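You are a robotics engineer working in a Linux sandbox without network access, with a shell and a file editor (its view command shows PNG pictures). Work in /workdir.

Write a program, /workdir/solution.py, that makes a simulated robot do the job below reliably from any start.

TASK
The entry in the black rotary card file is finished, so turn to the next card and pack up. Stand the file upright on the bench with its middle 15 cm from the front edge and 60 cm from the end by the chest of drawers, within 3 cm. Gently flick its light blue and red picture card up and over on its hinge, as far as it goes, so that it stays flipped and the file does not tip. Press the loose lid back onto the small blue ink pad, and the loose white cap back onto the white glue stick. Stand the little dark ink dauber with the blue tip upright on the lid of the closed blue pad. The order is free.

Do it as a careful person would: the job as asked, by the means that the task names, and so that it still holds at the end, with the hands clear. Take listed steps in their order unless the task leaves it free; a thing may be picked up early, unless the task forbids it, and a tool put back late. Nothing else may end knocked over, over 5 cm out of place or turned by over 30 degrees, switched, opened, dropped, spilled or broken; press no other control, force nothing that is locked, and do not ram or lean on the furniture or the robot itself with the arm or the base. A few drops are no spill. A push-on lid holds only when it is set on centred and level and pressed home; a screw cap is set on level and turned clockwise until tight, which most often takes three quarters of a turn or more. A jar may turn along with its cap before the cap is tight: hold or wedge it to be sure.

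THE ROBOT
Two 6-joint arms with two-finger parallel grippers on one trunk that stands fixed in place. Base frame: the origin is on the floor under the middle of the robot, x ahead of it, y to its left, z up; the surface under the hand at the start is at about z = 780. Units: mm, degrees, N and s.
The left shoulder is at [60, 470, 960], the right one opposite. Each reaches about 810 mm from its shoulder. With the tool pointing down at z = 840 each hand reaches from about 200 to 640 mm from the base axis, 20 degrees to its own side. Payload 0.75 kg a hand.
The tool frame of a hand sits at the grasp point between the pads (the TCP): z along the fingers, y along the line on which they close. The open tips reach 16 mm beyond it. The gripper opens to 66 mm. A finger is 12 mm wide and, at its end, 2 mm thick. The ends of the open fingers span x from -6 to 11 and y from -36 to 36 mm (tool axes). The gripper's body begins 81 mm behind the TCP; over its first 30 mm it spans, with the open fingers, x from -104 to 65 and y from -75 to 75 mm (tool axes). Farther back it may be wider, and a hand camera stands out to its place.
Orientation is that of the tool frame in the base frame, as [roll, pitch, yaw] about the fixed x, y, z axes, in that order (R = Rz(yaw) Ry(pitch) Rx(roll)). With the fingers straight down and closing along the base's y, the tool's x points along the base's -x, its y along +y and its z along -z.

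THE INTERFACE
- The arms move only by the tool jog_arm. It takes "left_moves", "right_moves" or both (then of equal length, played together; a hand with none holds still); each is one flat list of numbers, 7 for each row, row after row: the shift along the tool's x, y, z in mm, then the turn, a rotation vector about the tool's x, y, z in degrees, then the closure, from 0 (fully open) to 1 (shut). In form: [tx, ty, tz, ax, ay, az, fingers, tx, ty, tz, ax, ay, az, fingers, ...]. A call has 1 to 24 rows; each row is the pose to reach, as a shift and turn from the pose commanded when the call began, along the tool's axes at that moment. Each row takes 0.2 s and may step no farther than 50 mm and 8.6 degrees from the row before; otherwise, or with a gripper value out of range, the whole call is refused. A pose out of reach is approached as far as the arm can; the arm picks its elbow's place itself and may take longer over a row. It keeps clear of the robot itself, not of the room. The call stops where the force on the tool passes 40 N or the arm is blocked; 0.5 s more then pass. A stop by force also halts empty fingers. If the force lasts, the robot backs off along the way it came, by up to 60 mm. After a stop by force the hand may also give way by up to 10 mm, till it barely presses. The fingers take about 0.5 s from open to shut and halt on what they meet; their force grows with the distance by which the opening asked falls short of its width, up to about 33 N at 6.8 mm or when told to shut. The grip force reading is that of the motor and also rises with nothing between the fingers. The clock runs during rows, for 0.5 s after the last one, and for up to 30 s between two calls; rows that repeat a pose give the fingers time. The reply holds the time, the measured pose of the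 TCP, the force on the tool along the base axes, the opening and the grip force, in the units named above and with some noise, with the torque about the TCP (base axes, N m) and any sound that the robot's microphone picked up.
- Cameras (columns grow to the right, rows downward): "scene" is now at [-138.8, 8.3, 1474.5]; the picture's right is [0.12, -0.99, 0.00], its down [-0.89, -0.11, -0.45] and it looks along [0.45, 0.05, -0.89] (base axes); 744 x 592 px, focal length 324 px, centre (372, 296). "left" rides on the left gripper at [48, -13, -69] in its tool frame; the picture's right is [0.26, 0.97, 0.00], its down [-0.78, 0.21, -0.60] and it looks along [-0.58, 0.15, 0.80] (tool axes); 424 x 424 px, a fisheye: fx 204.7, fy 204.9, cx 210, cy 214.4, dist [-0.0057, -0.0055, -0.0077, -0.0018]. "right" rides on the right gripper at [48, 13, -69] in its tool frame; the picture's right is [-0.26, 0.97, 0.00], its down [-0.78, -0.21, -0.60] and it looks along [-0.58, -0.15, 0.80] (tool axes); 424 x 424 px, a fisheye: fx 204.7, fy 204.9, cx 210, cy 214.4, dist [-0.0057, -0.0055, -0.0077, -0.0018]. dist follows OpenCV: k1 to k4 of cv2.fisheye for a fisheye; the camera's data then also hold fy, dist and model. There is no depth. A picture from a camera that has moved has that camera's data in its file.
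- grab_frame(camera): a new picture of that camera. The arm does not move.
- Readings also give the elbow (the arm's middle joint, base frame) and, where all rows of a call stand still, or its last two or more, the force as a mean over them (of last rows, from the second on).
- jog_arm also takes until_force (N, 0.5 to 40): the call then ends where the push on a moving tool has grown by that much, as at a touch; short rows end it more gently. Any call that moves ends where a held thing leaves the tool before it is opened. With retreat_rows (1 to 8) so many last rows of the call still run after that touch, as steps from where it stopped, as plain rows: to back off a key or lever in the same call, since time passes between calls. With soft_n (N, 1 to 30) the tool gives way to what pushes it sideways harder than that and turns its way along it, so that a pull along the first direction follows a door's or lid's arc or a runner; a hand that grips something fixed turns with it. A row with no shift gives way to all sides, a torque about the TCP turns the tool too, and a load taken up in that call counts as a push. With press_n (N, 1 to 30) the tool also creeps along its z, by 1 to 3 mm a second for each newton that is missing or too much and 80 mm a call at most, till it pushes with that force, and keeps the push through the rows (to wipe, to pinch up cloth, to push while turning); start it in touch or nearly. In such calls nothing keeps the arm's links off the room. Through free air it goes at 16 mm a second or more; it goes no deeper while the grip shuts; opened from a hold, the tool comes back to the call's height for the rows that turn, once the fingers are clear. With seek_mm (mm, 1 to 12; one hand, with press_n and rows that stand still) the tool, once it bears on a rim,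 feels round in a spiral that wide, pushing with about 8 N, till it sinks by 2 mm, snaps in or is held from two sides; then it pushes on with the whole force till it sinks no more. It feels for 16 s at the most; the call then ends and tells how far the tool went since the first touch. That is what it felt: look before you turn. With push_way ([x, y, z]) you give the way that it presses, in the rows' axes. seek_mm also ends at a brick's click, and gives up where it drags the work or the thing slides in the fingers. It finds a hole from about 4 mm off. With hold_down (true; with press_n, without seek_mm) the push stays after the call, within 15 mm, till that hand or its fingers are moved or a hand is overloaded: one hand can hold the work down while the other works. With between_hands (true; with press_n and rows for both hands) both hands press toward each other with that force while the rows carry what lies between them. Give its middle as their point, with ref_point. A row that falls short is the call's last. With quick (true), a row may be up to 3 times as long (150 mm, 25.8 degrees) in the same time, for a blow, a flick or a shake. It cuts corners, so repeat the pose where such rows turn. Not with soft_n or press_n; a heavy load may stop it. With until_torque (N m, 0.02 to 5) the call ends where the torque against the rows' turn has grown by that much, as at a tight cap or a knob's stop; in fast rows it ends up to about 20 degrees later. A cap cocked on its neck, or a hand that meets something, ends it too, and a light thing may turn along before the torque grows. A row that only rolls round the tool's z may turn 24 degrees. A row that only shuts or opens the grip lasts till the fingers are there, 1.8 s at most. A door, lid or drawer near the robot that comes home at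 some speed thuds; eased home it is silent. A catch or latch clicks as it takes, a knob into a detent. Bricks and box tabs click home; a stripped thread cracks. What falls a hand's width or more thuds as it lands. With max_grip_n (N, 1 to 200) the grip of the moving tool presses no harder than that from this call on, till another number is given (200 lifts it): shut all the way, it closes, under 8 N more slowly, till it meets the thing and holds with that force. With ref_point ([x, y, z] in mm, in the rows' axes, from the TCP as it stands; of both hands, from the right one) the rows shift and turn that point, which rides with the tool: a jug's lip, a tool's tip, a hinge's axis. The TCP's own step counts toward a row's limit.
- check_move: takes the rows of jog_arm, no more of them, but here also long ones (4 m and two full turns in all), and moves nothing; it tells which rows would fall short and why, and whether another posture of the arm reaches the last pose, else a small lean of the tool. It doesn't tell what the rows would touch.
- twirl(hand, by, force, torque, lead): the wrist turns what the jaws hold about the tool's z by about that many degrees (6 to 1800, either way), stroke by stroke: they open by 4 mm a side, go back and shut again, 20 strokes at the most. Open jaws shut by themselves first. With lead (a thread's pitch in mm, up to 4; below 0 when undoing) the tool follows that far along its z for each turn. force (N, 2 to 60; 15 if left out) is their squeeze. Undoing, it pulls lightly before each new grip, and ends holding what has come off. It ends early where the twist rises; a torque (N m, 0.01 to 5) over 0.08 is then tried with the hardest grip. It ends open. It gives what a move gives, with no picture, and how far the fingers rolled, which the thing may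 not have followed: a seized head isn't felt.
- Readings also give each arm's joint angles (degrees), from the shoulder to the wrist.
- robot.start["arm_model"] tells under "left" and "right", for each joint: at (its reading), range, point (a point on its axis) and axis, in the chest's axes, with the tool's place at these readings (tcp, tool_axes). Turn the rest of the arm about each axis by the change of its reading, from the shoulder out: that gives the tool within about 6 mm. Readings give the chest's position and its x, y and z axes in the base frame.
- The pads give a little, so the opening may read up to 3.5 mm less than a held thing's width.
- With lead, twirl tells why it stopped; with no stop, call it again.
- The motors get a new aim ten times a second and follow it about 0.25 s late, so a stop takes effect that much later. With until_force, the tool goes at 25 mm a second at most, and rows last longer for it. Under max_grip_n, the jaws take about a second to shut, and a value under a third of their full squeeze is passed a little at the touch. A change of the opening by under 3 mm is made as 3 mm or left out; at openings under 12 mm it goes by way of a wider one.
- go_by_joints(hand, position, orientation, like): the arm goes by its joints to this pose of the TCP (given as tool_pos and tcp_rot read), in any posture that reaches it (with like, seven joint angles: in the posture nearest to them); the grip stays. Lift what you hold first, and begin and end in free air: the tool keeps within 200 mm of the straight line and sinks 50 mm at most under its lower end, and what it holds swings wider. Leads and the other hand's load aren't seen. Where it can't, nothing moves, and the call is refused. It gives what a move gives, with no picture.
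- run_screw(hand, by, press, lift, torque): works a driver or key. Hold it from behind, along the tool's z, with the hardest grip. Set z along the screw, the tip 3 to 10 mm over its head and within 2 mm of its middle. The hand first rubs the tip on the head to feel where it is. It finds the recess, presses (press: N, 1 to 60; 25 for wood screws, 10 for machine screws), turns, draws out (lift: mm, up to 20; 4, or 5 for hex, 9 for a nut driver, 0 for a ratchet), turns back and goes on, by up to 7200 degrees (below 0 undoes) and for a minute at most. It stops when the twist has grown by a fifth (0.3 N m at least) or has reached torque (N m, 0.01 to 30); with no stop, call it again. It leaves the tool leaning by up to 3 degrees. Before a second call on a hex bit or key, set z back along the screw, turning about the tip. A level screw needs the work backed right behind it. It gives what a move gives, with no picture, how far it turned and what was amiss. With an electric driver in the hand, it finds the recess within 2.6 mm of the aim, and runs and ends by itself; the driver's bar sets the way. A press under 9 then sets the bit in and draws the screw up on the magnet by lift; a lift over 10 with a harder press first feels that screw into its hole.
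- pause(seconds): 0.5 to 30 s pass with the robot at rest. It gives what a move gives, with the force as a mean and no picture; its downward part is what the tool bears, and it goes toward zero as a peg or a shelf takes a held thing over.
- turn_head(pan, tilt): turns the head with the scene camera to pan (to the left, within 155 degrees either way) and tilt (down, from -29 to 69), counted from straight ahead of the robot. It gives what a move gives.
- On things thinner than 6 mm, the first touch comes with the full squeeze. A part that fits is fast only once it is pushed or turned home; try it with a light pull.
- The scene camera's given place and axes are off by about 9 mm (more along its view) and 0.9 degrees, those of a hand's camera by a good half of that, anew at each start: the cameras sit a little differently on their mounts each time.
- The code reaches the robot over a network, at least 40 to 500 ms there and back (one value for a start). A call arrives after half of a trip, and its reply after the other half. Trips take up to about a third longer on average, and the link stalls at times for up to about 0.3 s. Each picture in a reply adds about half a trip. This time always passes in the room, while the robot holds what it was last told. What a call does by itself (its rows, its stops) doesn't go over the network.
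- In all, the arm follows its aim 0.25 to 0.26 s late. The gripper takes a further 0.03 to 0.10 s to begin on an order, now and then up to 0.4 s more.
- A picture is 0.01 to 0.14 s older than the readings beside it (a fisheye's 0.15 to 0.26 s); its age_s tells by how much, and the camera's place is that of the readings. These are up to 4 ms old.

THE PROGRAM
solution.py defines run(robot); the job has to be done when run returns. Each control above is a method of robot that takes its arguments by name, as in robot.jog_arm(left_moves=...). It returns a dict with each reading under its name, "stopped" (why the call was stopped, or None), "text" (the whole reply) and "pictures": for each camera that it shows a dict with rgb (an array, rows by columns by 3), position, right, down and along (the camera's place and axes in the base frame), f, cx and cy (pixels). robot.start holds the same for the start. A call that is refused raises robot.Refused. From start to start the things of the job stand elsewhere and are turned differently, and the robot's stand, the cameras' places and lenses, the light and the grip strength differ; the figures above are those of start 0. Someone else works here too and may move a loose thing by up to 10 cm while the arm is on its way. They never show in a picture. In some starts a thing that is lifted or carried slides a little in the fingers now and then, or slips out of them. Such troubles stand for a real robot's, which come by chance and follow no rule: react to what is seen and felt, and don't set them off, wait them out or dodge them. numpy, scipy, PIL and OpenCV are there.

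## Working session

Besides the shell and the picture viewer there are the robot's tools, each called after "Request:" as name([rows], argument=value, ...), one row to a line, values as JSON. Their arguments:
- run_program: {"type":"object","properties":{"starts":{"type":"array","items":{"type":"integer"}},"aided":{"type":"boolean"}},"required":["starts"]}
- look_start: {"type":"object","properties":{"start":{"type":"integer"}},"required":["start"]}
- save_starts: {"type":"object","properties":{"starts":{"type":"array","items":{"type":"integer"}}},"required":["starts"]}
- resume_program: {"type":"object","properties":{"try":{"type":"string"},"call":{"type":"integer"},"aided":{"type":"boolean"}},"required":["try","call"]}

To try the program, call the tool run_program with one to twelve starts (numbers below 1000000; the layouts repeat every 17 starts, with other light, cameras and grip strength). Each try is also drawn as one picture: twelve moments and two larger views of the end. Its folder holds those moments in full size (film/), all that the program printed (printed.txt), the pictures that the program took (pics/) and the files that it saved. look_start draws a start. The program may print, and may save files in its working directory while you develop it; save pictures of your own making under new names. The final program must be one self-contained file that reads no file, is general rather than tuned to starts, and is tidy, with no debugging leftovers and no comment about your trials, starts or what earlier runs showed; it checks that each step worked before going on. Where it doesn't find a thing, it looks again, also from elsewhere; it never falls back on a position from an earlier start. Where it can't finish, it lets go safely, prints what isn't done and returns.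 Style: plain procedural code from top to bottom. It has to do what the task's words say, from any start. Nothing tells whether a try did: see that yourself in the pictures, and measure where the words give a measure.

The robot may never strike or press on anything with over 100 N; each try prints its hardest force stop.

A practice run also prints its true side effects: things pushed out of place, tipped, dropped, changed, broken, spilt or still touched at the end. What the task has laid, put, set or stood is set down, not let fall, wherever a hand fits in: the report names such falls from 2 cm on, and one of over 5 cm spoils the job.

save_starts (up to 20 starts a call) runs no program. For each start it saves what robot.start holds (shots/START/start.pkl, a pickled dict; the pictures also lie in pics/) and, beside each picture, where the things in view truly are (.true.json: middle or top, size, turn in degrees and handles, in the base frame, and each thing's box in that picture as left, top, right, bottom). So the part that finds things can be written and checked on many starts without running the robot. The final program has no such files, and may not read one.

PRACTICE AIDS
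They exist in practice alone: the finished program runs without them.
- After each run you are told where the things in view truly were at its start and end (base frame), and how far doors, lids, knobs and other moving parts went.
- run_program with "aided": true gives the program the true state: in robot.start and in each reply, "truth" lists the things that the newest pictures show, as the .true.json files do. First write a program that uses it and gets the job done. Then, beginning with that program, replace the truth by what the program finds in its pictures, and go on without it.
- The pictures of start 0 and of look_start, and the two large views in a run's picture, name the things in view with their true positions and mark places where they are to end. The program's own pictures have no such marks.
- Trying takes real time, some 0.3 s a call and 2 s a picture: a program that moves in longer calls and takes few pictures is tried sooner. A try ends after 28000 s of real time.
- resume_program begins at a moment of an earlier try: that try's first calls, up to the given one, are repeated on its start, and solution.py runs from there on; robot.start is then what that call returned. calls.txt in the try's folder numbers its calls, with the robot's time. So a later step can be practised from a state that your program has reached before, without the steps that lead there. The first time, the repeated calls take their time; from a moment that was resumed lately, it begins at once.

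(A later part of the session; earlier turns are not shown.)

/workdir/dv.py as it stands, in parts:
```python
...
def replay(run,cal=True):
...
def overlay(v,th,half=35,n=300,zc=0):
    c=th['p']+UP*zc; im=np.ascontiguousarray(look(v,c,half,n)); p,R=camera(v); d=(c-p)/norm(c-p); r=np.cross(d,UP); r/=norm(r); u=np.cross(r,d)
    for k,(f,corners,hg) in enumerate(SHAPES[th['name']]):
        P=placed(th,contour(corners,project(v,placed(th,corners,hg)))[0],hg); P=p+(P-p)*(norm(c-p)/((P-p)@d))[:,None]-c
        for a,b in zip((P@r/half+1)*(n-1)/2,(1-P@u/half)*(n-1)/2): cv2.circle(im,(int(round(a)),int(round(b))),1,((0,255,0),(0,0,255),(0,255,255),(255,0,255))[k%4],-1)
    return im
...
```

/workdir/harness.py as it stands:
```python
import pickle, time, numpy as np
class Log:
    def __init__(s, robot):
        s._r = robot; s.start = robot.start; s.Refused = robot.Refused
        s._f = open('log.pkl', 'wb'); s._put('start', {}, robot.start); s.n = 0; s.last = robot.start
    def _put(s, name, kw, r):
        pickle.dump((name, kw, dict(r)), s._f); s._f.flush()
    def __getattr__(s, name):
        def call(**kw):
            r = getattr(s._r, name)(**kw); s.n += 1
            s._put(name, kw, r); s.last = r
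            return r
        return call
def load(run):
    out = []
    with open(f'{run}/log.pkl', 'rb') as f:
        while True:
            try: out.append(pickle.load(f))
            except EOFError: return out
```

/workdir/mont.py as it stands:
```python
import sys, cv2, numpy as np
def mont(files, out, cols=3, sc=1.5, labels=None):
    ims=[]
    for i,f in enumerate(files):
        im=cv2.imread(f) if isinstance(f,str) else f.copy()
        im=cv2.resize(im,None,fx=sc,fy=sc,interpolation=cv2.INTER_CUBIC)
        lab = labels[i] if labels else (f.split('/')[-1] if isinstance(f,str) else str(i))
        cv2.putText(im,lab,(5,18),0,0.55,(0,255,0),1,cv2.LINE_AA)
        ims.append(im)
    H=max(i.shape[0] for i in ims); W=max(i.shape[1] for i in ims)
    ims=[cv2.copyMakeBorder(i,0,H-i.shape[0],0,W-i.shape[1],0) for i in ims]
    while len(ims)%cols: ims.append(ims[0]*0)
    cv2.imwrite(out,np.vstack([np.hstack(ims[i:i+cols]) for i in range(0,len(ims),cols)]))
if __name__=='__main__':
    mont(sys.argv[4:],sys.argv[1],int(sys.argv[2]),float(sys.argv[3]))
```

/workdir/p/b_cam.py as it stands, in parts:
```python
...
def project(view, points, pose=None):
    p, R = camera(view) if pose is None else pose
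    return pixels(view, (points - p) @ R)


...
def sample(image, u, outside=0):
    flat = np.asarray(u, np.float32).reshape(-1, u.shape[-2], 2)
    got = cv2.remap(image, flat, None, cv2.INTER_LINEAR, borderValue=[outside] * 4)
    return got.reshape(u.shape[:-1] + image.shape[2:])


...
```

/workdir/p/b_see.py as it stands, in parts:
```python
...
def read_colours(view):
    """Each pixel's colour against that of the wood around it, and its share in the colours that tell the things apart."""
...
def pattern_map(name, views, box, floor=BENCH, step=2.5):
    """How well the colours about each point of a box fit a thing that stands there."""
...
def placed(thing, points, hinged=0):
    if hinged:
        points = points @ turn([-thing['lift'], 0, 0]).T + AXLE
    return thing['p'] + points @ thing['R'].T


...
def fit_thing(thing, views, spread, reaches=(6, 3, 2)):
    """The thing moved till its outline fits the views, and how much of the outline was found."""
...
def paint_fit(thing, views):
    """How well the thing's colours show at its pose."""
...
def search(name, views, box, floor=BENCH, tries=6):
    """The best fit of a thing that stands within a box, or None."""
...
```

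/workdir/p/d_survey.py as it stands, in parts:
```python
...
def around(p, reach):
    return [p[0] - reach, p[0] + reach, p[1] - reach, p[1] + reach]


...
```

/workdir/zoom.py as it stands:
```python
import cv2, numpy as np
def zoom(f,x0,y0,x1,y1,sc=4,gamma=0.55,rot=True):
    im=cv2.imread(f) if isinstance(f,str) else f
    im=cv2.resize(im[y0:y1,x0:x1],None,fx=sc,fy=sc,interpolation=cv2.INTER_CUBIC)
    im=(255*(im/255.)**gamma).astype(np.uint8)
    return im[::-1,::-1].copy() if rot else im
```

Request:
run_program(starts=[17,24,27,26], aided=true)

```text
start 17: the program ran to its end; ended at 112 s after 37 calls; force stops 0; side effects: none; picture: runs/008_start17/film.png
truly, at the start (base frame, mm): rotary card file middle [454.0, -18.0, 817.0], turned 103.0 degrees; bench front strip top [360.0, 280.0, 780.0], turned -90.0 degrees; front art card middle [471.0, -14.0, 846.0], turned to 0.0 degrees (shut 0.0, open -138.0); blue ink pad middle [528.0, 213.0, 786.0], turned 83.0 degrees; glue stick middle [563.0, -268.0, 833.0], turned -42.0 degrees; blue ink dauber middle [396.0, 367.0, 793.0], turned 31.0 degrees; blue ink pad lid middle [400.0, 220.0, 785.0], turned -90.0 degrees; glue stick cap middle [380.0, -170.0, 797.0], turned -90.0 degrees; back art card middle [419.0, -26.0, 851.0], turned to -0.0 degrees (shut 0.0, open 138.0); card file knob middle [443.0, -20.0, 824.0], turned to -0.0 degrees (shut 0.0, open 360.0); wet wipes pack middle [667.0, -162.0, 788.0], turned -84.0 degrees; manila tag middle [675.0, -365.0, 780.0], turned -94.0 degrees
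truly, at the end (base frame, mm): rotary card file middle [454.0, -18.0, 817.0], turned 103.0 degrees; bench front strip top [360.0, 280.0, 780.0], turned -90.0 degrees; front art card middle [471.0, -14.0, 846.0], turned to 0.0 degrees (shut 0.0, open -138.0); blue ink pad middle [528.0, 213.0, 786.0], turned 83.0 degrees; glue stick middle [563.0, -268.0, 833.0], turned -42.0 degrees; blue ink dauber middle [396.0, 367.0, 793.0], turned 31.0 degrees; blue ink pad lid middle [400.0, 220.0, 785.0], turned -90.0 degrees; back art card middle [419.0, -26.0, 851.0], turned to -0.0 degrees (shut 0.0, open 138.0); card file knob middle [443.0, -20.0, 824.0], turned to -0.0 degrees (shut 0.0, open 360.0); glue stick cap middle [380.0, -170.0, 797.0], turned -90.0 degrees; wet wipes pack middle [667.0, -162.0, 788.0], turned -84.0 degrees; short flat brush middle [771.0, -4.0, 785.0], turned -158.0 degrees; white paper sheet middle [759.0, -70.0, 781.0], its own corners [[691.0, 26.0, 782.0], [711.0, -157.0, 780.0], [829.0, -174.0, 780.0], [805.0, 25.0, 782.0]], 100% lying open; blue roll-off sheet middle [786.0, -69.0, 782.0], its own corners [[671.0, 6.0, 783.0], [704.0, -178.0, 780.0], [772.0, -196.0, 781.0], [868.0, 10.0, 782.0]], 100% lying open; blue paper offcut middle [781.0, 13.0, 782.0], its own corners [[724.0, 45.0, 782.0], [723.0, -23.0, 782.0], [836.0, -23.0, 782.0], [831.0, 69.0, 782.0]], 100% lying open; stained wipe middle [786.0, -178.0, 780.0], its own corners [[749.0, -118.0, 780.0], [747.0, -221.0, 780.0], [807.0, -228.0, 780.0], [823.0, -134.0, 780.0]], 100% lying open
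truly, parts that move: front art card turns from 0 (shut) to -138 (open) degrees: 0 at the start, 0 to 0 on the way, 0 at the end; back art card turns from 0 (shut) to 138 (open) degrees: -0 at the start, -0 to -0 on the way, -0 at the end; card file knob turns from 0 (shut) to 360 (open) degrees: -0 at the start, -0 to -0 on the way, -0 at the end; punch button slides from 0 (shut) to 4 (open) mm: -0 at the start, -0 to -0 on the way, -0 at the end; water mister pump slides from 0 (shut) to 6 (open) mm: -0 at the start, -0 to -0 on the way, -0 at the end
FAILED

start 24: the program ran to its end; ended at 141 s after 59 calls; force stops 0; side effects: none; picture: runs/008_start24/film.png
truly, at the start (base frame, mm): rotary card file middle [478.0, 98.0, 817.0], turned -18.0 degrees; bench front strip top [360.0, 330.0, 780.0], turned -90.0 degrees; front art card middle [472.0, 81.0, 846.0], turned to 0.0 degrees (shut 0.0, open -138.0); blue ink pad middle [510.0, 202.0, 786.0], turned 61.0 degrees; glue stick middle [441.0, -133.0, 833.0], turned -164.0 degrees; blue ink dauber middle [436.0, 371.0, 793.0], turned -22.0 degrees; blue ink pad lid middle [400.0, 270.0, 785.0], turned -90.0 degrees; glue stick cap middle [380.0, -120.0, 797.0], turned -90.0 degrees; back art card middle [489.0, 133.0, 851.0], turned to -0.0 degrees (shut 0.0, open 138.0); card file knob middle [481.0, 109.0, 824.0], turned to -0.0 degrees (shut 0.0, open 360.0); wet wipes pack middle [667.0, -112.0, 788.0], turned -84.0 degrees; bottom tape strip middle [688.0, 313.0, 783.0], turned -90.0 degrees
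truly, at the end (base frame, mm): rotary card file middle [376.0, 99.0, 817.0], turned -61.0 degrees; bench front strip top [360.0, 330.0, 780.0], turned -90.0 degrees; front art card middle [360.0, 90.0, 846.0], turned to 0.0 degrees (shut 0.0, open -138.0); blue ink pad middle [510.0, 202.0, 786.0], turned 61.0 degrees; glue stick middle [441.0, -133.0, 833.0], turned -164.0 degrees; blue ink dauber middle [436.0, 371.0, 793.0], turned -22.0 degrees; blue ink pad lid middle [400.0, 270.0, 785.0], turned -90.0 degrees; back art card middle [407.0, 117.0, 851.0], turned to -0.0 degrees (shut 0.0, open 138.0); card file knob middle [386.0, 105.0, 824.0], turned to 0.1 degrees (shut 0.0, open 360.0); glue stick cap middle [380.0, -120.0, 797.0], turned -90.0 degrees; wet wipes pack middle [667.0, -112.0, 788.0], turned -84.0 degrees
truly, parts that move: front art card turns from 0 (shut) to -138 (open) degrees: 0 at the start, 0 to 0 on the way, 0 at the end; back art card turns from 0 (shut) to 138 (open) degrees: -0 at the start, -0 to -0 on the way, -0 at the end; card file knob turns from 0 (shut) to 360 (open) degrees: -0 at the start, -0.3 to 0.4 on the way, 0.1 at the end; water mister pump slides from 0 (shut) to 6 (open) mm: -0 at the start, -0 to -0 on the way, -0 at the end
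FAILED

start 27: the program ran to its end; ended at 106 s after 36 calls; force stops 0; side effects: none; picture: runs/008_start27/film.png
truly, at the start (base frame, mm): rotary card file middle [473.0, 23.0, 817.0], turned -30.0 degrees; bench front strip top [360.0, 280.0, 780.0], turned -90.0 degrees; front art card middle [464.0, 8.0, 846.0], turned to 0.0 degrees (shut 0.0, open -138.0); blue ink pad middle [531.0, 189.0, 786.0], turned 23.0 degrees; glue stick middle [512.0, -350.0, 833.0], turned 177.0 degrees; blue ink dauber middle [364.0, 293.0, 793.0], turned 79.0 degrees; blue ink pad lid middle [400.0, 220.0, 785.0], turned -90.0 degrees; back art card middle [491.0, 55.0, 851.0], turned to -0.0 degrees (shut 0.0, open 138.0); card file knob middle [479.0, 33.0, 824.0], turned to -0.0 degrees (shut 0.0, open 360.0); glue stick cap middle [380.0, -170.0, 797.0], turned -90.0 degrees
truly, at the end (base frame, mm): rotary card file middle [473.0, 23.0, 817.0], turned -30.0 degrees; bench front strip top [360.0, 280.0, 780.0], turned -90.0 degrees; front art card middle [464.0, 8.0, 846.0], turned to 0.0 degrees (shut 0.0, open -138.0); blue ink pad middle [531.0, 189.0, 786.0], turned 23.0 degrees; glue stick middle [512.0, -350.0, 833.0], turned 177.0 degrees; blue ink dauber middle [364.0, 293.0, 793.0], turned 79.0 degrees; blue ink pad lid middle [400.0, 220.0, 785.0], turned -90.0 degrees; back art card middle [491.0, 55.0, 851.0], turned to -0.0 degrees (shut 0.0, open 138.0); card file knob middle [479.0, 33.0, 824.0], turned to -0.0 degrees (shut 0.0, open 360.0); glue stick cap middle [380.0, -170.0, 797.0], turned -90.0 degrees; bottom tape strip middle [688.0, 263.0, 783.0], turned -90.0 degrees; short flat brush middle [771.0, -4.0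, 785.0], turned -158.0 degrees; wet wipes pack middle [667.0, -162.0, 788.0], turned -84.0 degrees; blue paper offcut middle [781.0, 13.0, 782.0], its own corners [[724.0, 45.0, 782.0], [723.0, -23.0, 782.0], [836.0, -23.0, 782.0], [831.0, 69.0, 782.0]], 100% lying open; right tape strip middle [790.0, 116.0, 782.0], turned -90.0 degrees; white paper sheet middle [759.0, -70.0, 781.0], its own corners [[691.0, 26.0, 782.0], [711.0, -157.0, 780.0], [829.0, -174.0, 780.0], [805.0, 25.0, 782.0]], 100% lying open
truly, parts that move: front art card turns from 0 (shut) to -138 (open) degrees: 0 at the start, 0 to 0 on the way, 0 at the end; back art card turns from 0 (shut) to 138 (open) degrees: -0 at the start, -0 to -0 on the way, -0 at the end; card file knob turns from 0 (shut) to 360 (open) degrees: -0 at the start, -0 to -0 on the way, -0 at the end; water mister pump slides from 0 (shut) to 6 (open) mm: -0 at the start, -0 to -0 on the way, -0 at the end
FAILED

start 26: the program ran to its end; ended at 166 s after 78 calls; force stops 0; side effects: none; picture: runs/008_start26/film.png
truly, at the start (base frame, mm): rotary card file middle [528.0, 132.0, 817.0], turned -4.0 degrees; bench front strip top [360.0, 380.0, 780.0], turned -90.0 degrees; front art card middle [527.0, 114.0, 846.0], turned to 0.0 degrees (shut 0.0, open -138.0); blue ink pad middle [538.0, 378.0, 786.0], turned 91.0 degrees; glue stick middle [441.0, -19.0, 833.0], turned 150.0 degrees; blue ink dauber middle [435.0, 441.0, 793.0], turned 6.0 degrees; blue ink pad lid middle [400.0, 320.0, 785.0], turned -90.0 degrees; glue stick cap middle [380.0, -70.0, 797.0], turned -90.0 degrees; card file knob middle [529.0, 143.0, 824.0], turned to -0.0 degrees (shut 0.0, open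 360.0); back art card middle [531.0, 168.0, 851.0], turned to -0.0 degrees (shut 0.0, open 138.0); wet wipes pack middle [667.0, -61.0, 788.0], turned -84.0 degrees
truly, at the end (base frame, mm): rotary card file middle [375.0, 145.0, 817.0], turned -45.0 degrees; bench front strip top [360.0, 380.0, 780.0], turned -90.0 degrees; front art card middle [398.0, 167.0, 858.0], turned to -126.8 degrees (shut 0.0, open -138.0); blue ink pad middle [538.0, 378.0, 786.0], turned 91.0 degrees; glue stick middle [441.0, -19.0, 833.0], turned 150.0 degrees; blue ink dauber middle [435.0, 441.0, 793.0], turned 6.0 degrees; blue ink pad lid middle [400.0, 320.0, 785.0], turned -90.0 degrees; back art card middle [401.0, 171.0, 851.0], turned to -0.0 degrees (shut 0.0, open 138.0); card file knob middle [383.0, 153.0, 824.0], turned to 0.1 degrees (shut 0.0, open 360.0); glue stick cap middle [380.0, -70.0, 797.0], turned -90.0 degrees; bottom tape strip middle [688.0, 363.0, 783.0], turned -90.0 degrees; wet wipes pack middle [667.0, -61.0, 788.0], turned -84.0 degrees; short flat brush middle [771.0, 96.0, 785.0], turned -158.0 degrees; round paintbrush middle [682.0, 442.0, 787.0], turned 75.0 degrees; white paper sheet middle [759.0, 30.0, 781.0], its own corners [[691.0, 126.0, 782.0], [711.0, -57.0, 780.0], [829.0, -74.0, 780.0], [805.0, 125.0, 782.0]], 100% lying open; blue paper offcut middle [781.0, 114.0, 782.0], its own corners [[724.0, 145.0, 782.0], [723.0, 77.0, 782.0], [836.0, 77.0, 782.0], [831.0, 170.0, 782.0]], 100% lying open
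truly, parts that move: front art card turns from 0 (shut) to -138 (open) degrees: 0 at the start, -126.8 to 0 on the way, -126.8 at the end; card file knob turns from 0 (shut) to 360 (open) degrees: -0 at the start, -0 to 0.7 on the way, 0.1 at the end; back art card turns from 0 (shut) to 138 (open) degrees: -0 at the start, -0 to -0 on the way, -0 at the end; water mister pump slides from 0 (shut) to 6 (open) mm: -0 at the start, -0 to -0 on the way, -0 at the end
```

```bash
cd /workdir; for s in 17 24 27 26; do echo == $s; tail -n +2 runs/008_start$s/dbg.txt | grep -v '^ *[~^]*$' | grep -v '^  File' | cut -c1-260 | tail -22; done
```

```text
== 17
 33  76.2 plan_file (True) -> (2.68 right (-1 1 30 True) 150) 
 37 111.4 Traceback (most recent call last):
    move_file(START%2==1)
    if look(h, 'file', knob_grip(W['things']['file'], *grip)):
    raise Trouble('the %s is not where it was' % name)
<run_path>.Trouble: the file is not where it was
 6]
right_force: [-6.3, -9.1, -2.4]
right_moment: [0.34, -0.13, 0.09]
right_width: 65.9
right_grip_force: 0.1
right_joint angles: [51.1, 38.4, 0.0, 67.1, -19.0, 52.2, 49.4]
right_elbow: [206.0, -288.9, 1157.9]
right joints allow a turn about the tool's z of: [120.0, -220.0]
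chest position: [0.2, -0.1, 959.9]
chest axes: [[1.0, 0.0, 0.0], [0.0, 1.0, 0.0], [0.0, 0.0, 1.0]]
head pan, tilt: [0.0, 54.1]
== 24
 33  74.2 plan_file (False) -> (0.95 left (-1 0 0 False) 300) 
 35 103.1 look (left file ([435.  127.4 850.3] R)) -> True <file [481.4 112.2 780.8] r[ -0.  -0. -18.] L14.4 s0.68>
 42 115.1 take (left file ([435.3 127.3 851.1] R) 41 200 9) -> None 43.4
 57 137.0 let_go (left) -> None 
 57 137.0 flick 0.8399000661991343 left 1 36
 59 141.2 Traceback (most recent call last):
    flick()
    if look(h,'file',flick_pose(W['things']['file'],flip,slope,60,30)): break
    raise Trouble('the %s is not where it was' % name)
<run_path>.Trouble: the file is not where it was
 , 177.5]
right_force: [0.4, 0.6, 0.5]
right_moment: [-0.01, 0.01, -0.01]
right_width: 66.0
right_grip_force: 0.1
right_joint angles: [5.3, -23.1, 0.0, 109.1, 0.7, 94.0, 7.7]
right_elbow: [-2.1, -476.1, 1259.0]
left joints allow a turn about the tool's z of: [180.0, -160.0]
chest position: [0.0, -0.2, 960.1]
chest axes: [[1.0, 0.0, 0.0], [0.0, 1.0, 0.0], [0.0, 0.0, 1.0]]
head pan, tilt: [0.1, 53.9]
== 27
 33  73.8 plan_file (True) -> (3.28 left (-1 0 -15 True) 285) 
 36 105.5 Traceback (most recent call last):
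    move_file(START%2==1)
    if look(h, 'file', knob_grip(W['things']['file'], *grip)):
    raise Trouble('the %s is not where it was' % name)
<run_path>.Trouble: the file is not where it was
 , 177.9]
right_force: [1.4, -0.3, -0.6]
right_moment: [-0.02, 0.0, 0.0]
right_width: 66.0
right_grip_force: 0.0
right_joint angles: [4.6, -22.7, 0.0, 108.8, -1.7, 90.1, 6.6]
right_elbow: [-0.9, -474.8, 1260.0]
left joints allow a turn about the tool's z of: [270.0, -70.0]
chest position: [0.1, -0.1, 960.0]
chest axes: [[1.0, 0.0, 0.0], [0.0, 1.0, 0.0], [0.0, 0.0, 1.0]]
head pan, tilt: [-0.1, 54.1]
== 26
 33  73.0 plan_file (False) -> (1.14 left (-1 0 15 False) 315) 
 35 101.7 look (left file ([480.3 145.2 850.7] R)) -> True <file [531.6 142.7 781.2] r[-0.  -0.  -4.9] L14.0 s0.65>
 39 109.7 take (left file ([480.5 147.1 851.9] R) 41 200 9) -> None 43.3
 49 122.6 let_go (left) -> None 
 49 122.6 flick 0.686303220629562 left 0 36
 53 137.2 look (left file ([350.9 123.  908.5] R)) -> True <file [383.7 151.8 780.3] r[  0.   -0.  -45.1] L9.9 s0.52>
 56 141.2 <file [384.3 152.1 781.3] r[ -0.    0.  -45.8] L11.1 s0.49>
 58 143.2 53 [-0.8 -0.4 -0.1]
 62 147.8 49 [-0.6 -0.1 -0.7]
 65 150.8 45.5 [-0.6  0.2 -0.8]
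```

```bash
cd /workdir; python -c "
from zoom import zoom
from mont import mont
import glob
fs=[sorted(glob.glob(f'runs/008_start{s}/pics/*t.png'))[-1] for s in (17,24,27)]+sorted(glob.glob('runs/008_start26/pics/*left.png'))[8:]
mont([zoom(f,0,0,424,424,0.93,0.6) for f in fs],'v/a.png',5,1,[f[14:16]+' '+f[-12:] for f in fs])"
```

```text
(no output)
```

View /workdir/v/a.png

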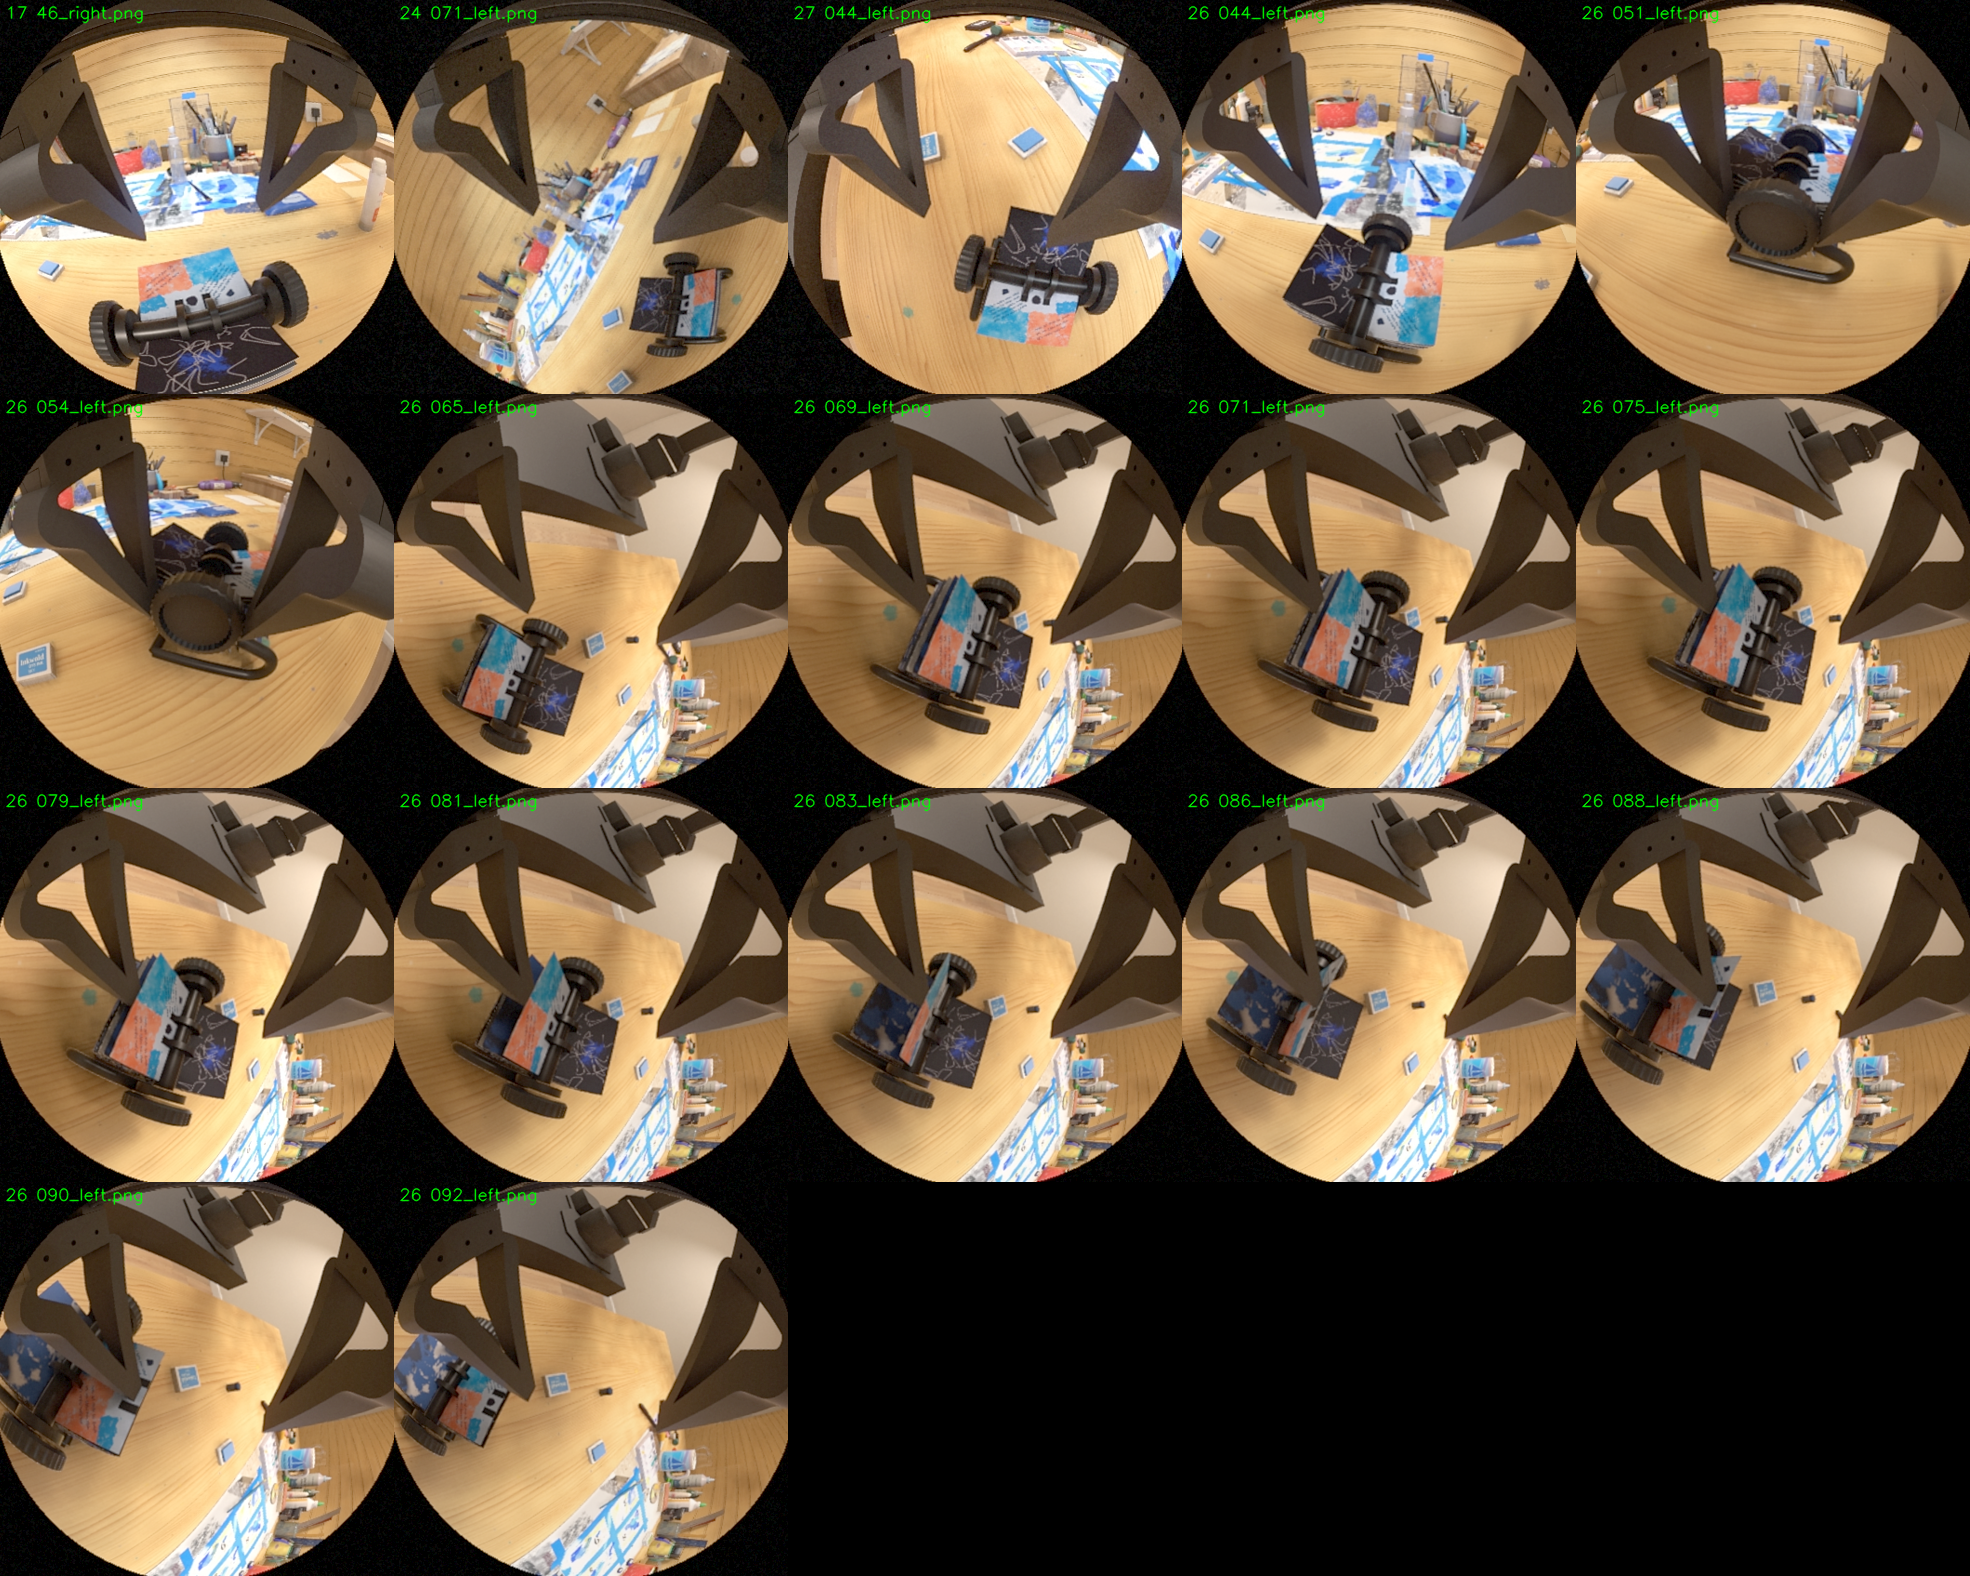

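```bash
cd /workdir; cat >> dv.py <<'E'
def states(run):
    out=[]
    with open(run+'/state.pkl','rb') as f:
        while True:
            try: out.append(pickle.load(f))
            except EOFError: return out
def restore(st):
    W.update(pickle.loads(pickle.dumps(st[2])))
    for h in SIDE: W[h].update(st[3][h])
def replay2(run):
    V,T=replay(run,False); S={s[0]:s for s in states(run)}; restore(S[max(S)])
    vs=sorted(V['left']+V['right']+V['scene'],key=lambda v:v['i'])
    for v in vs: v['st']=S.get(v['i'])
    return vs
def feats(v):
    read_colours(v); sh=v['shares']; pal=np.array([[60,130,190],[255,255,255],[255,100,0],[0,0,255],[0,0,0],[160,0,120]],float)
    return np.clip(sh@pal,0,255).astype(np.uint8)//(1+(v['clear']<0.5))[...,None].astype(np.uint8)
E
cat > t31.py <<'E'
exec(open('dv.py').read())
ims=[]
for s in (17,24,27):
    v=replay2(f'runs/008_start{s}')[-1]; restore(v['st']); k=W['things']['file']
    S,P=pattern_map('file',[v],around(k['p'],55)); th=search('file',[v],around(k['p'],55)); print(s,S.max(),th and (th['share'],th['rate']),paint_fit(k,[v]))
    f=fit_thing(k,[v],ON_BENCH,(10,6,3,2)); print(f['share'],f['p']-k['p'])
    ims+=[v['rgb'][...,::-1],feats(v),overlay(v,f,75,424,60)]
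    u=project(v,placed(f,PAINT['file'][0][1])); print(sample(v['rgb'],u).mean(0), np.median(v['rgb'][v['shares'][...,0]>0.9],0))
mont(ims,'v/a.png',3,1,['']*9)
E
python t31.py
```

```text
17 0.8489084 (np.float64(0.08636363636363636), np.float64(0.047408650409091604)) 0.90902394
0.5903083700440529 [-1.37  0.43  1.13]
[ 209.17  121.00   99.67] [ 217.00  161.00   90.00]
24 0.87218964 None 0.8740852
0.4863013698630137 [-8.69  0.24  0.00]
[ 129.17   61.75   44.33] [ 147.00   99.00   50.00]
27 0.85899234 (np.float64(0.18811881188118812), np.float64(0.1776308494039101)) 0.91413397
0.6359223300970874 [-0.14  1.76  0.71]
[ 215.58  124.00  102.00] [ 212.00  144.00   77.00]
```

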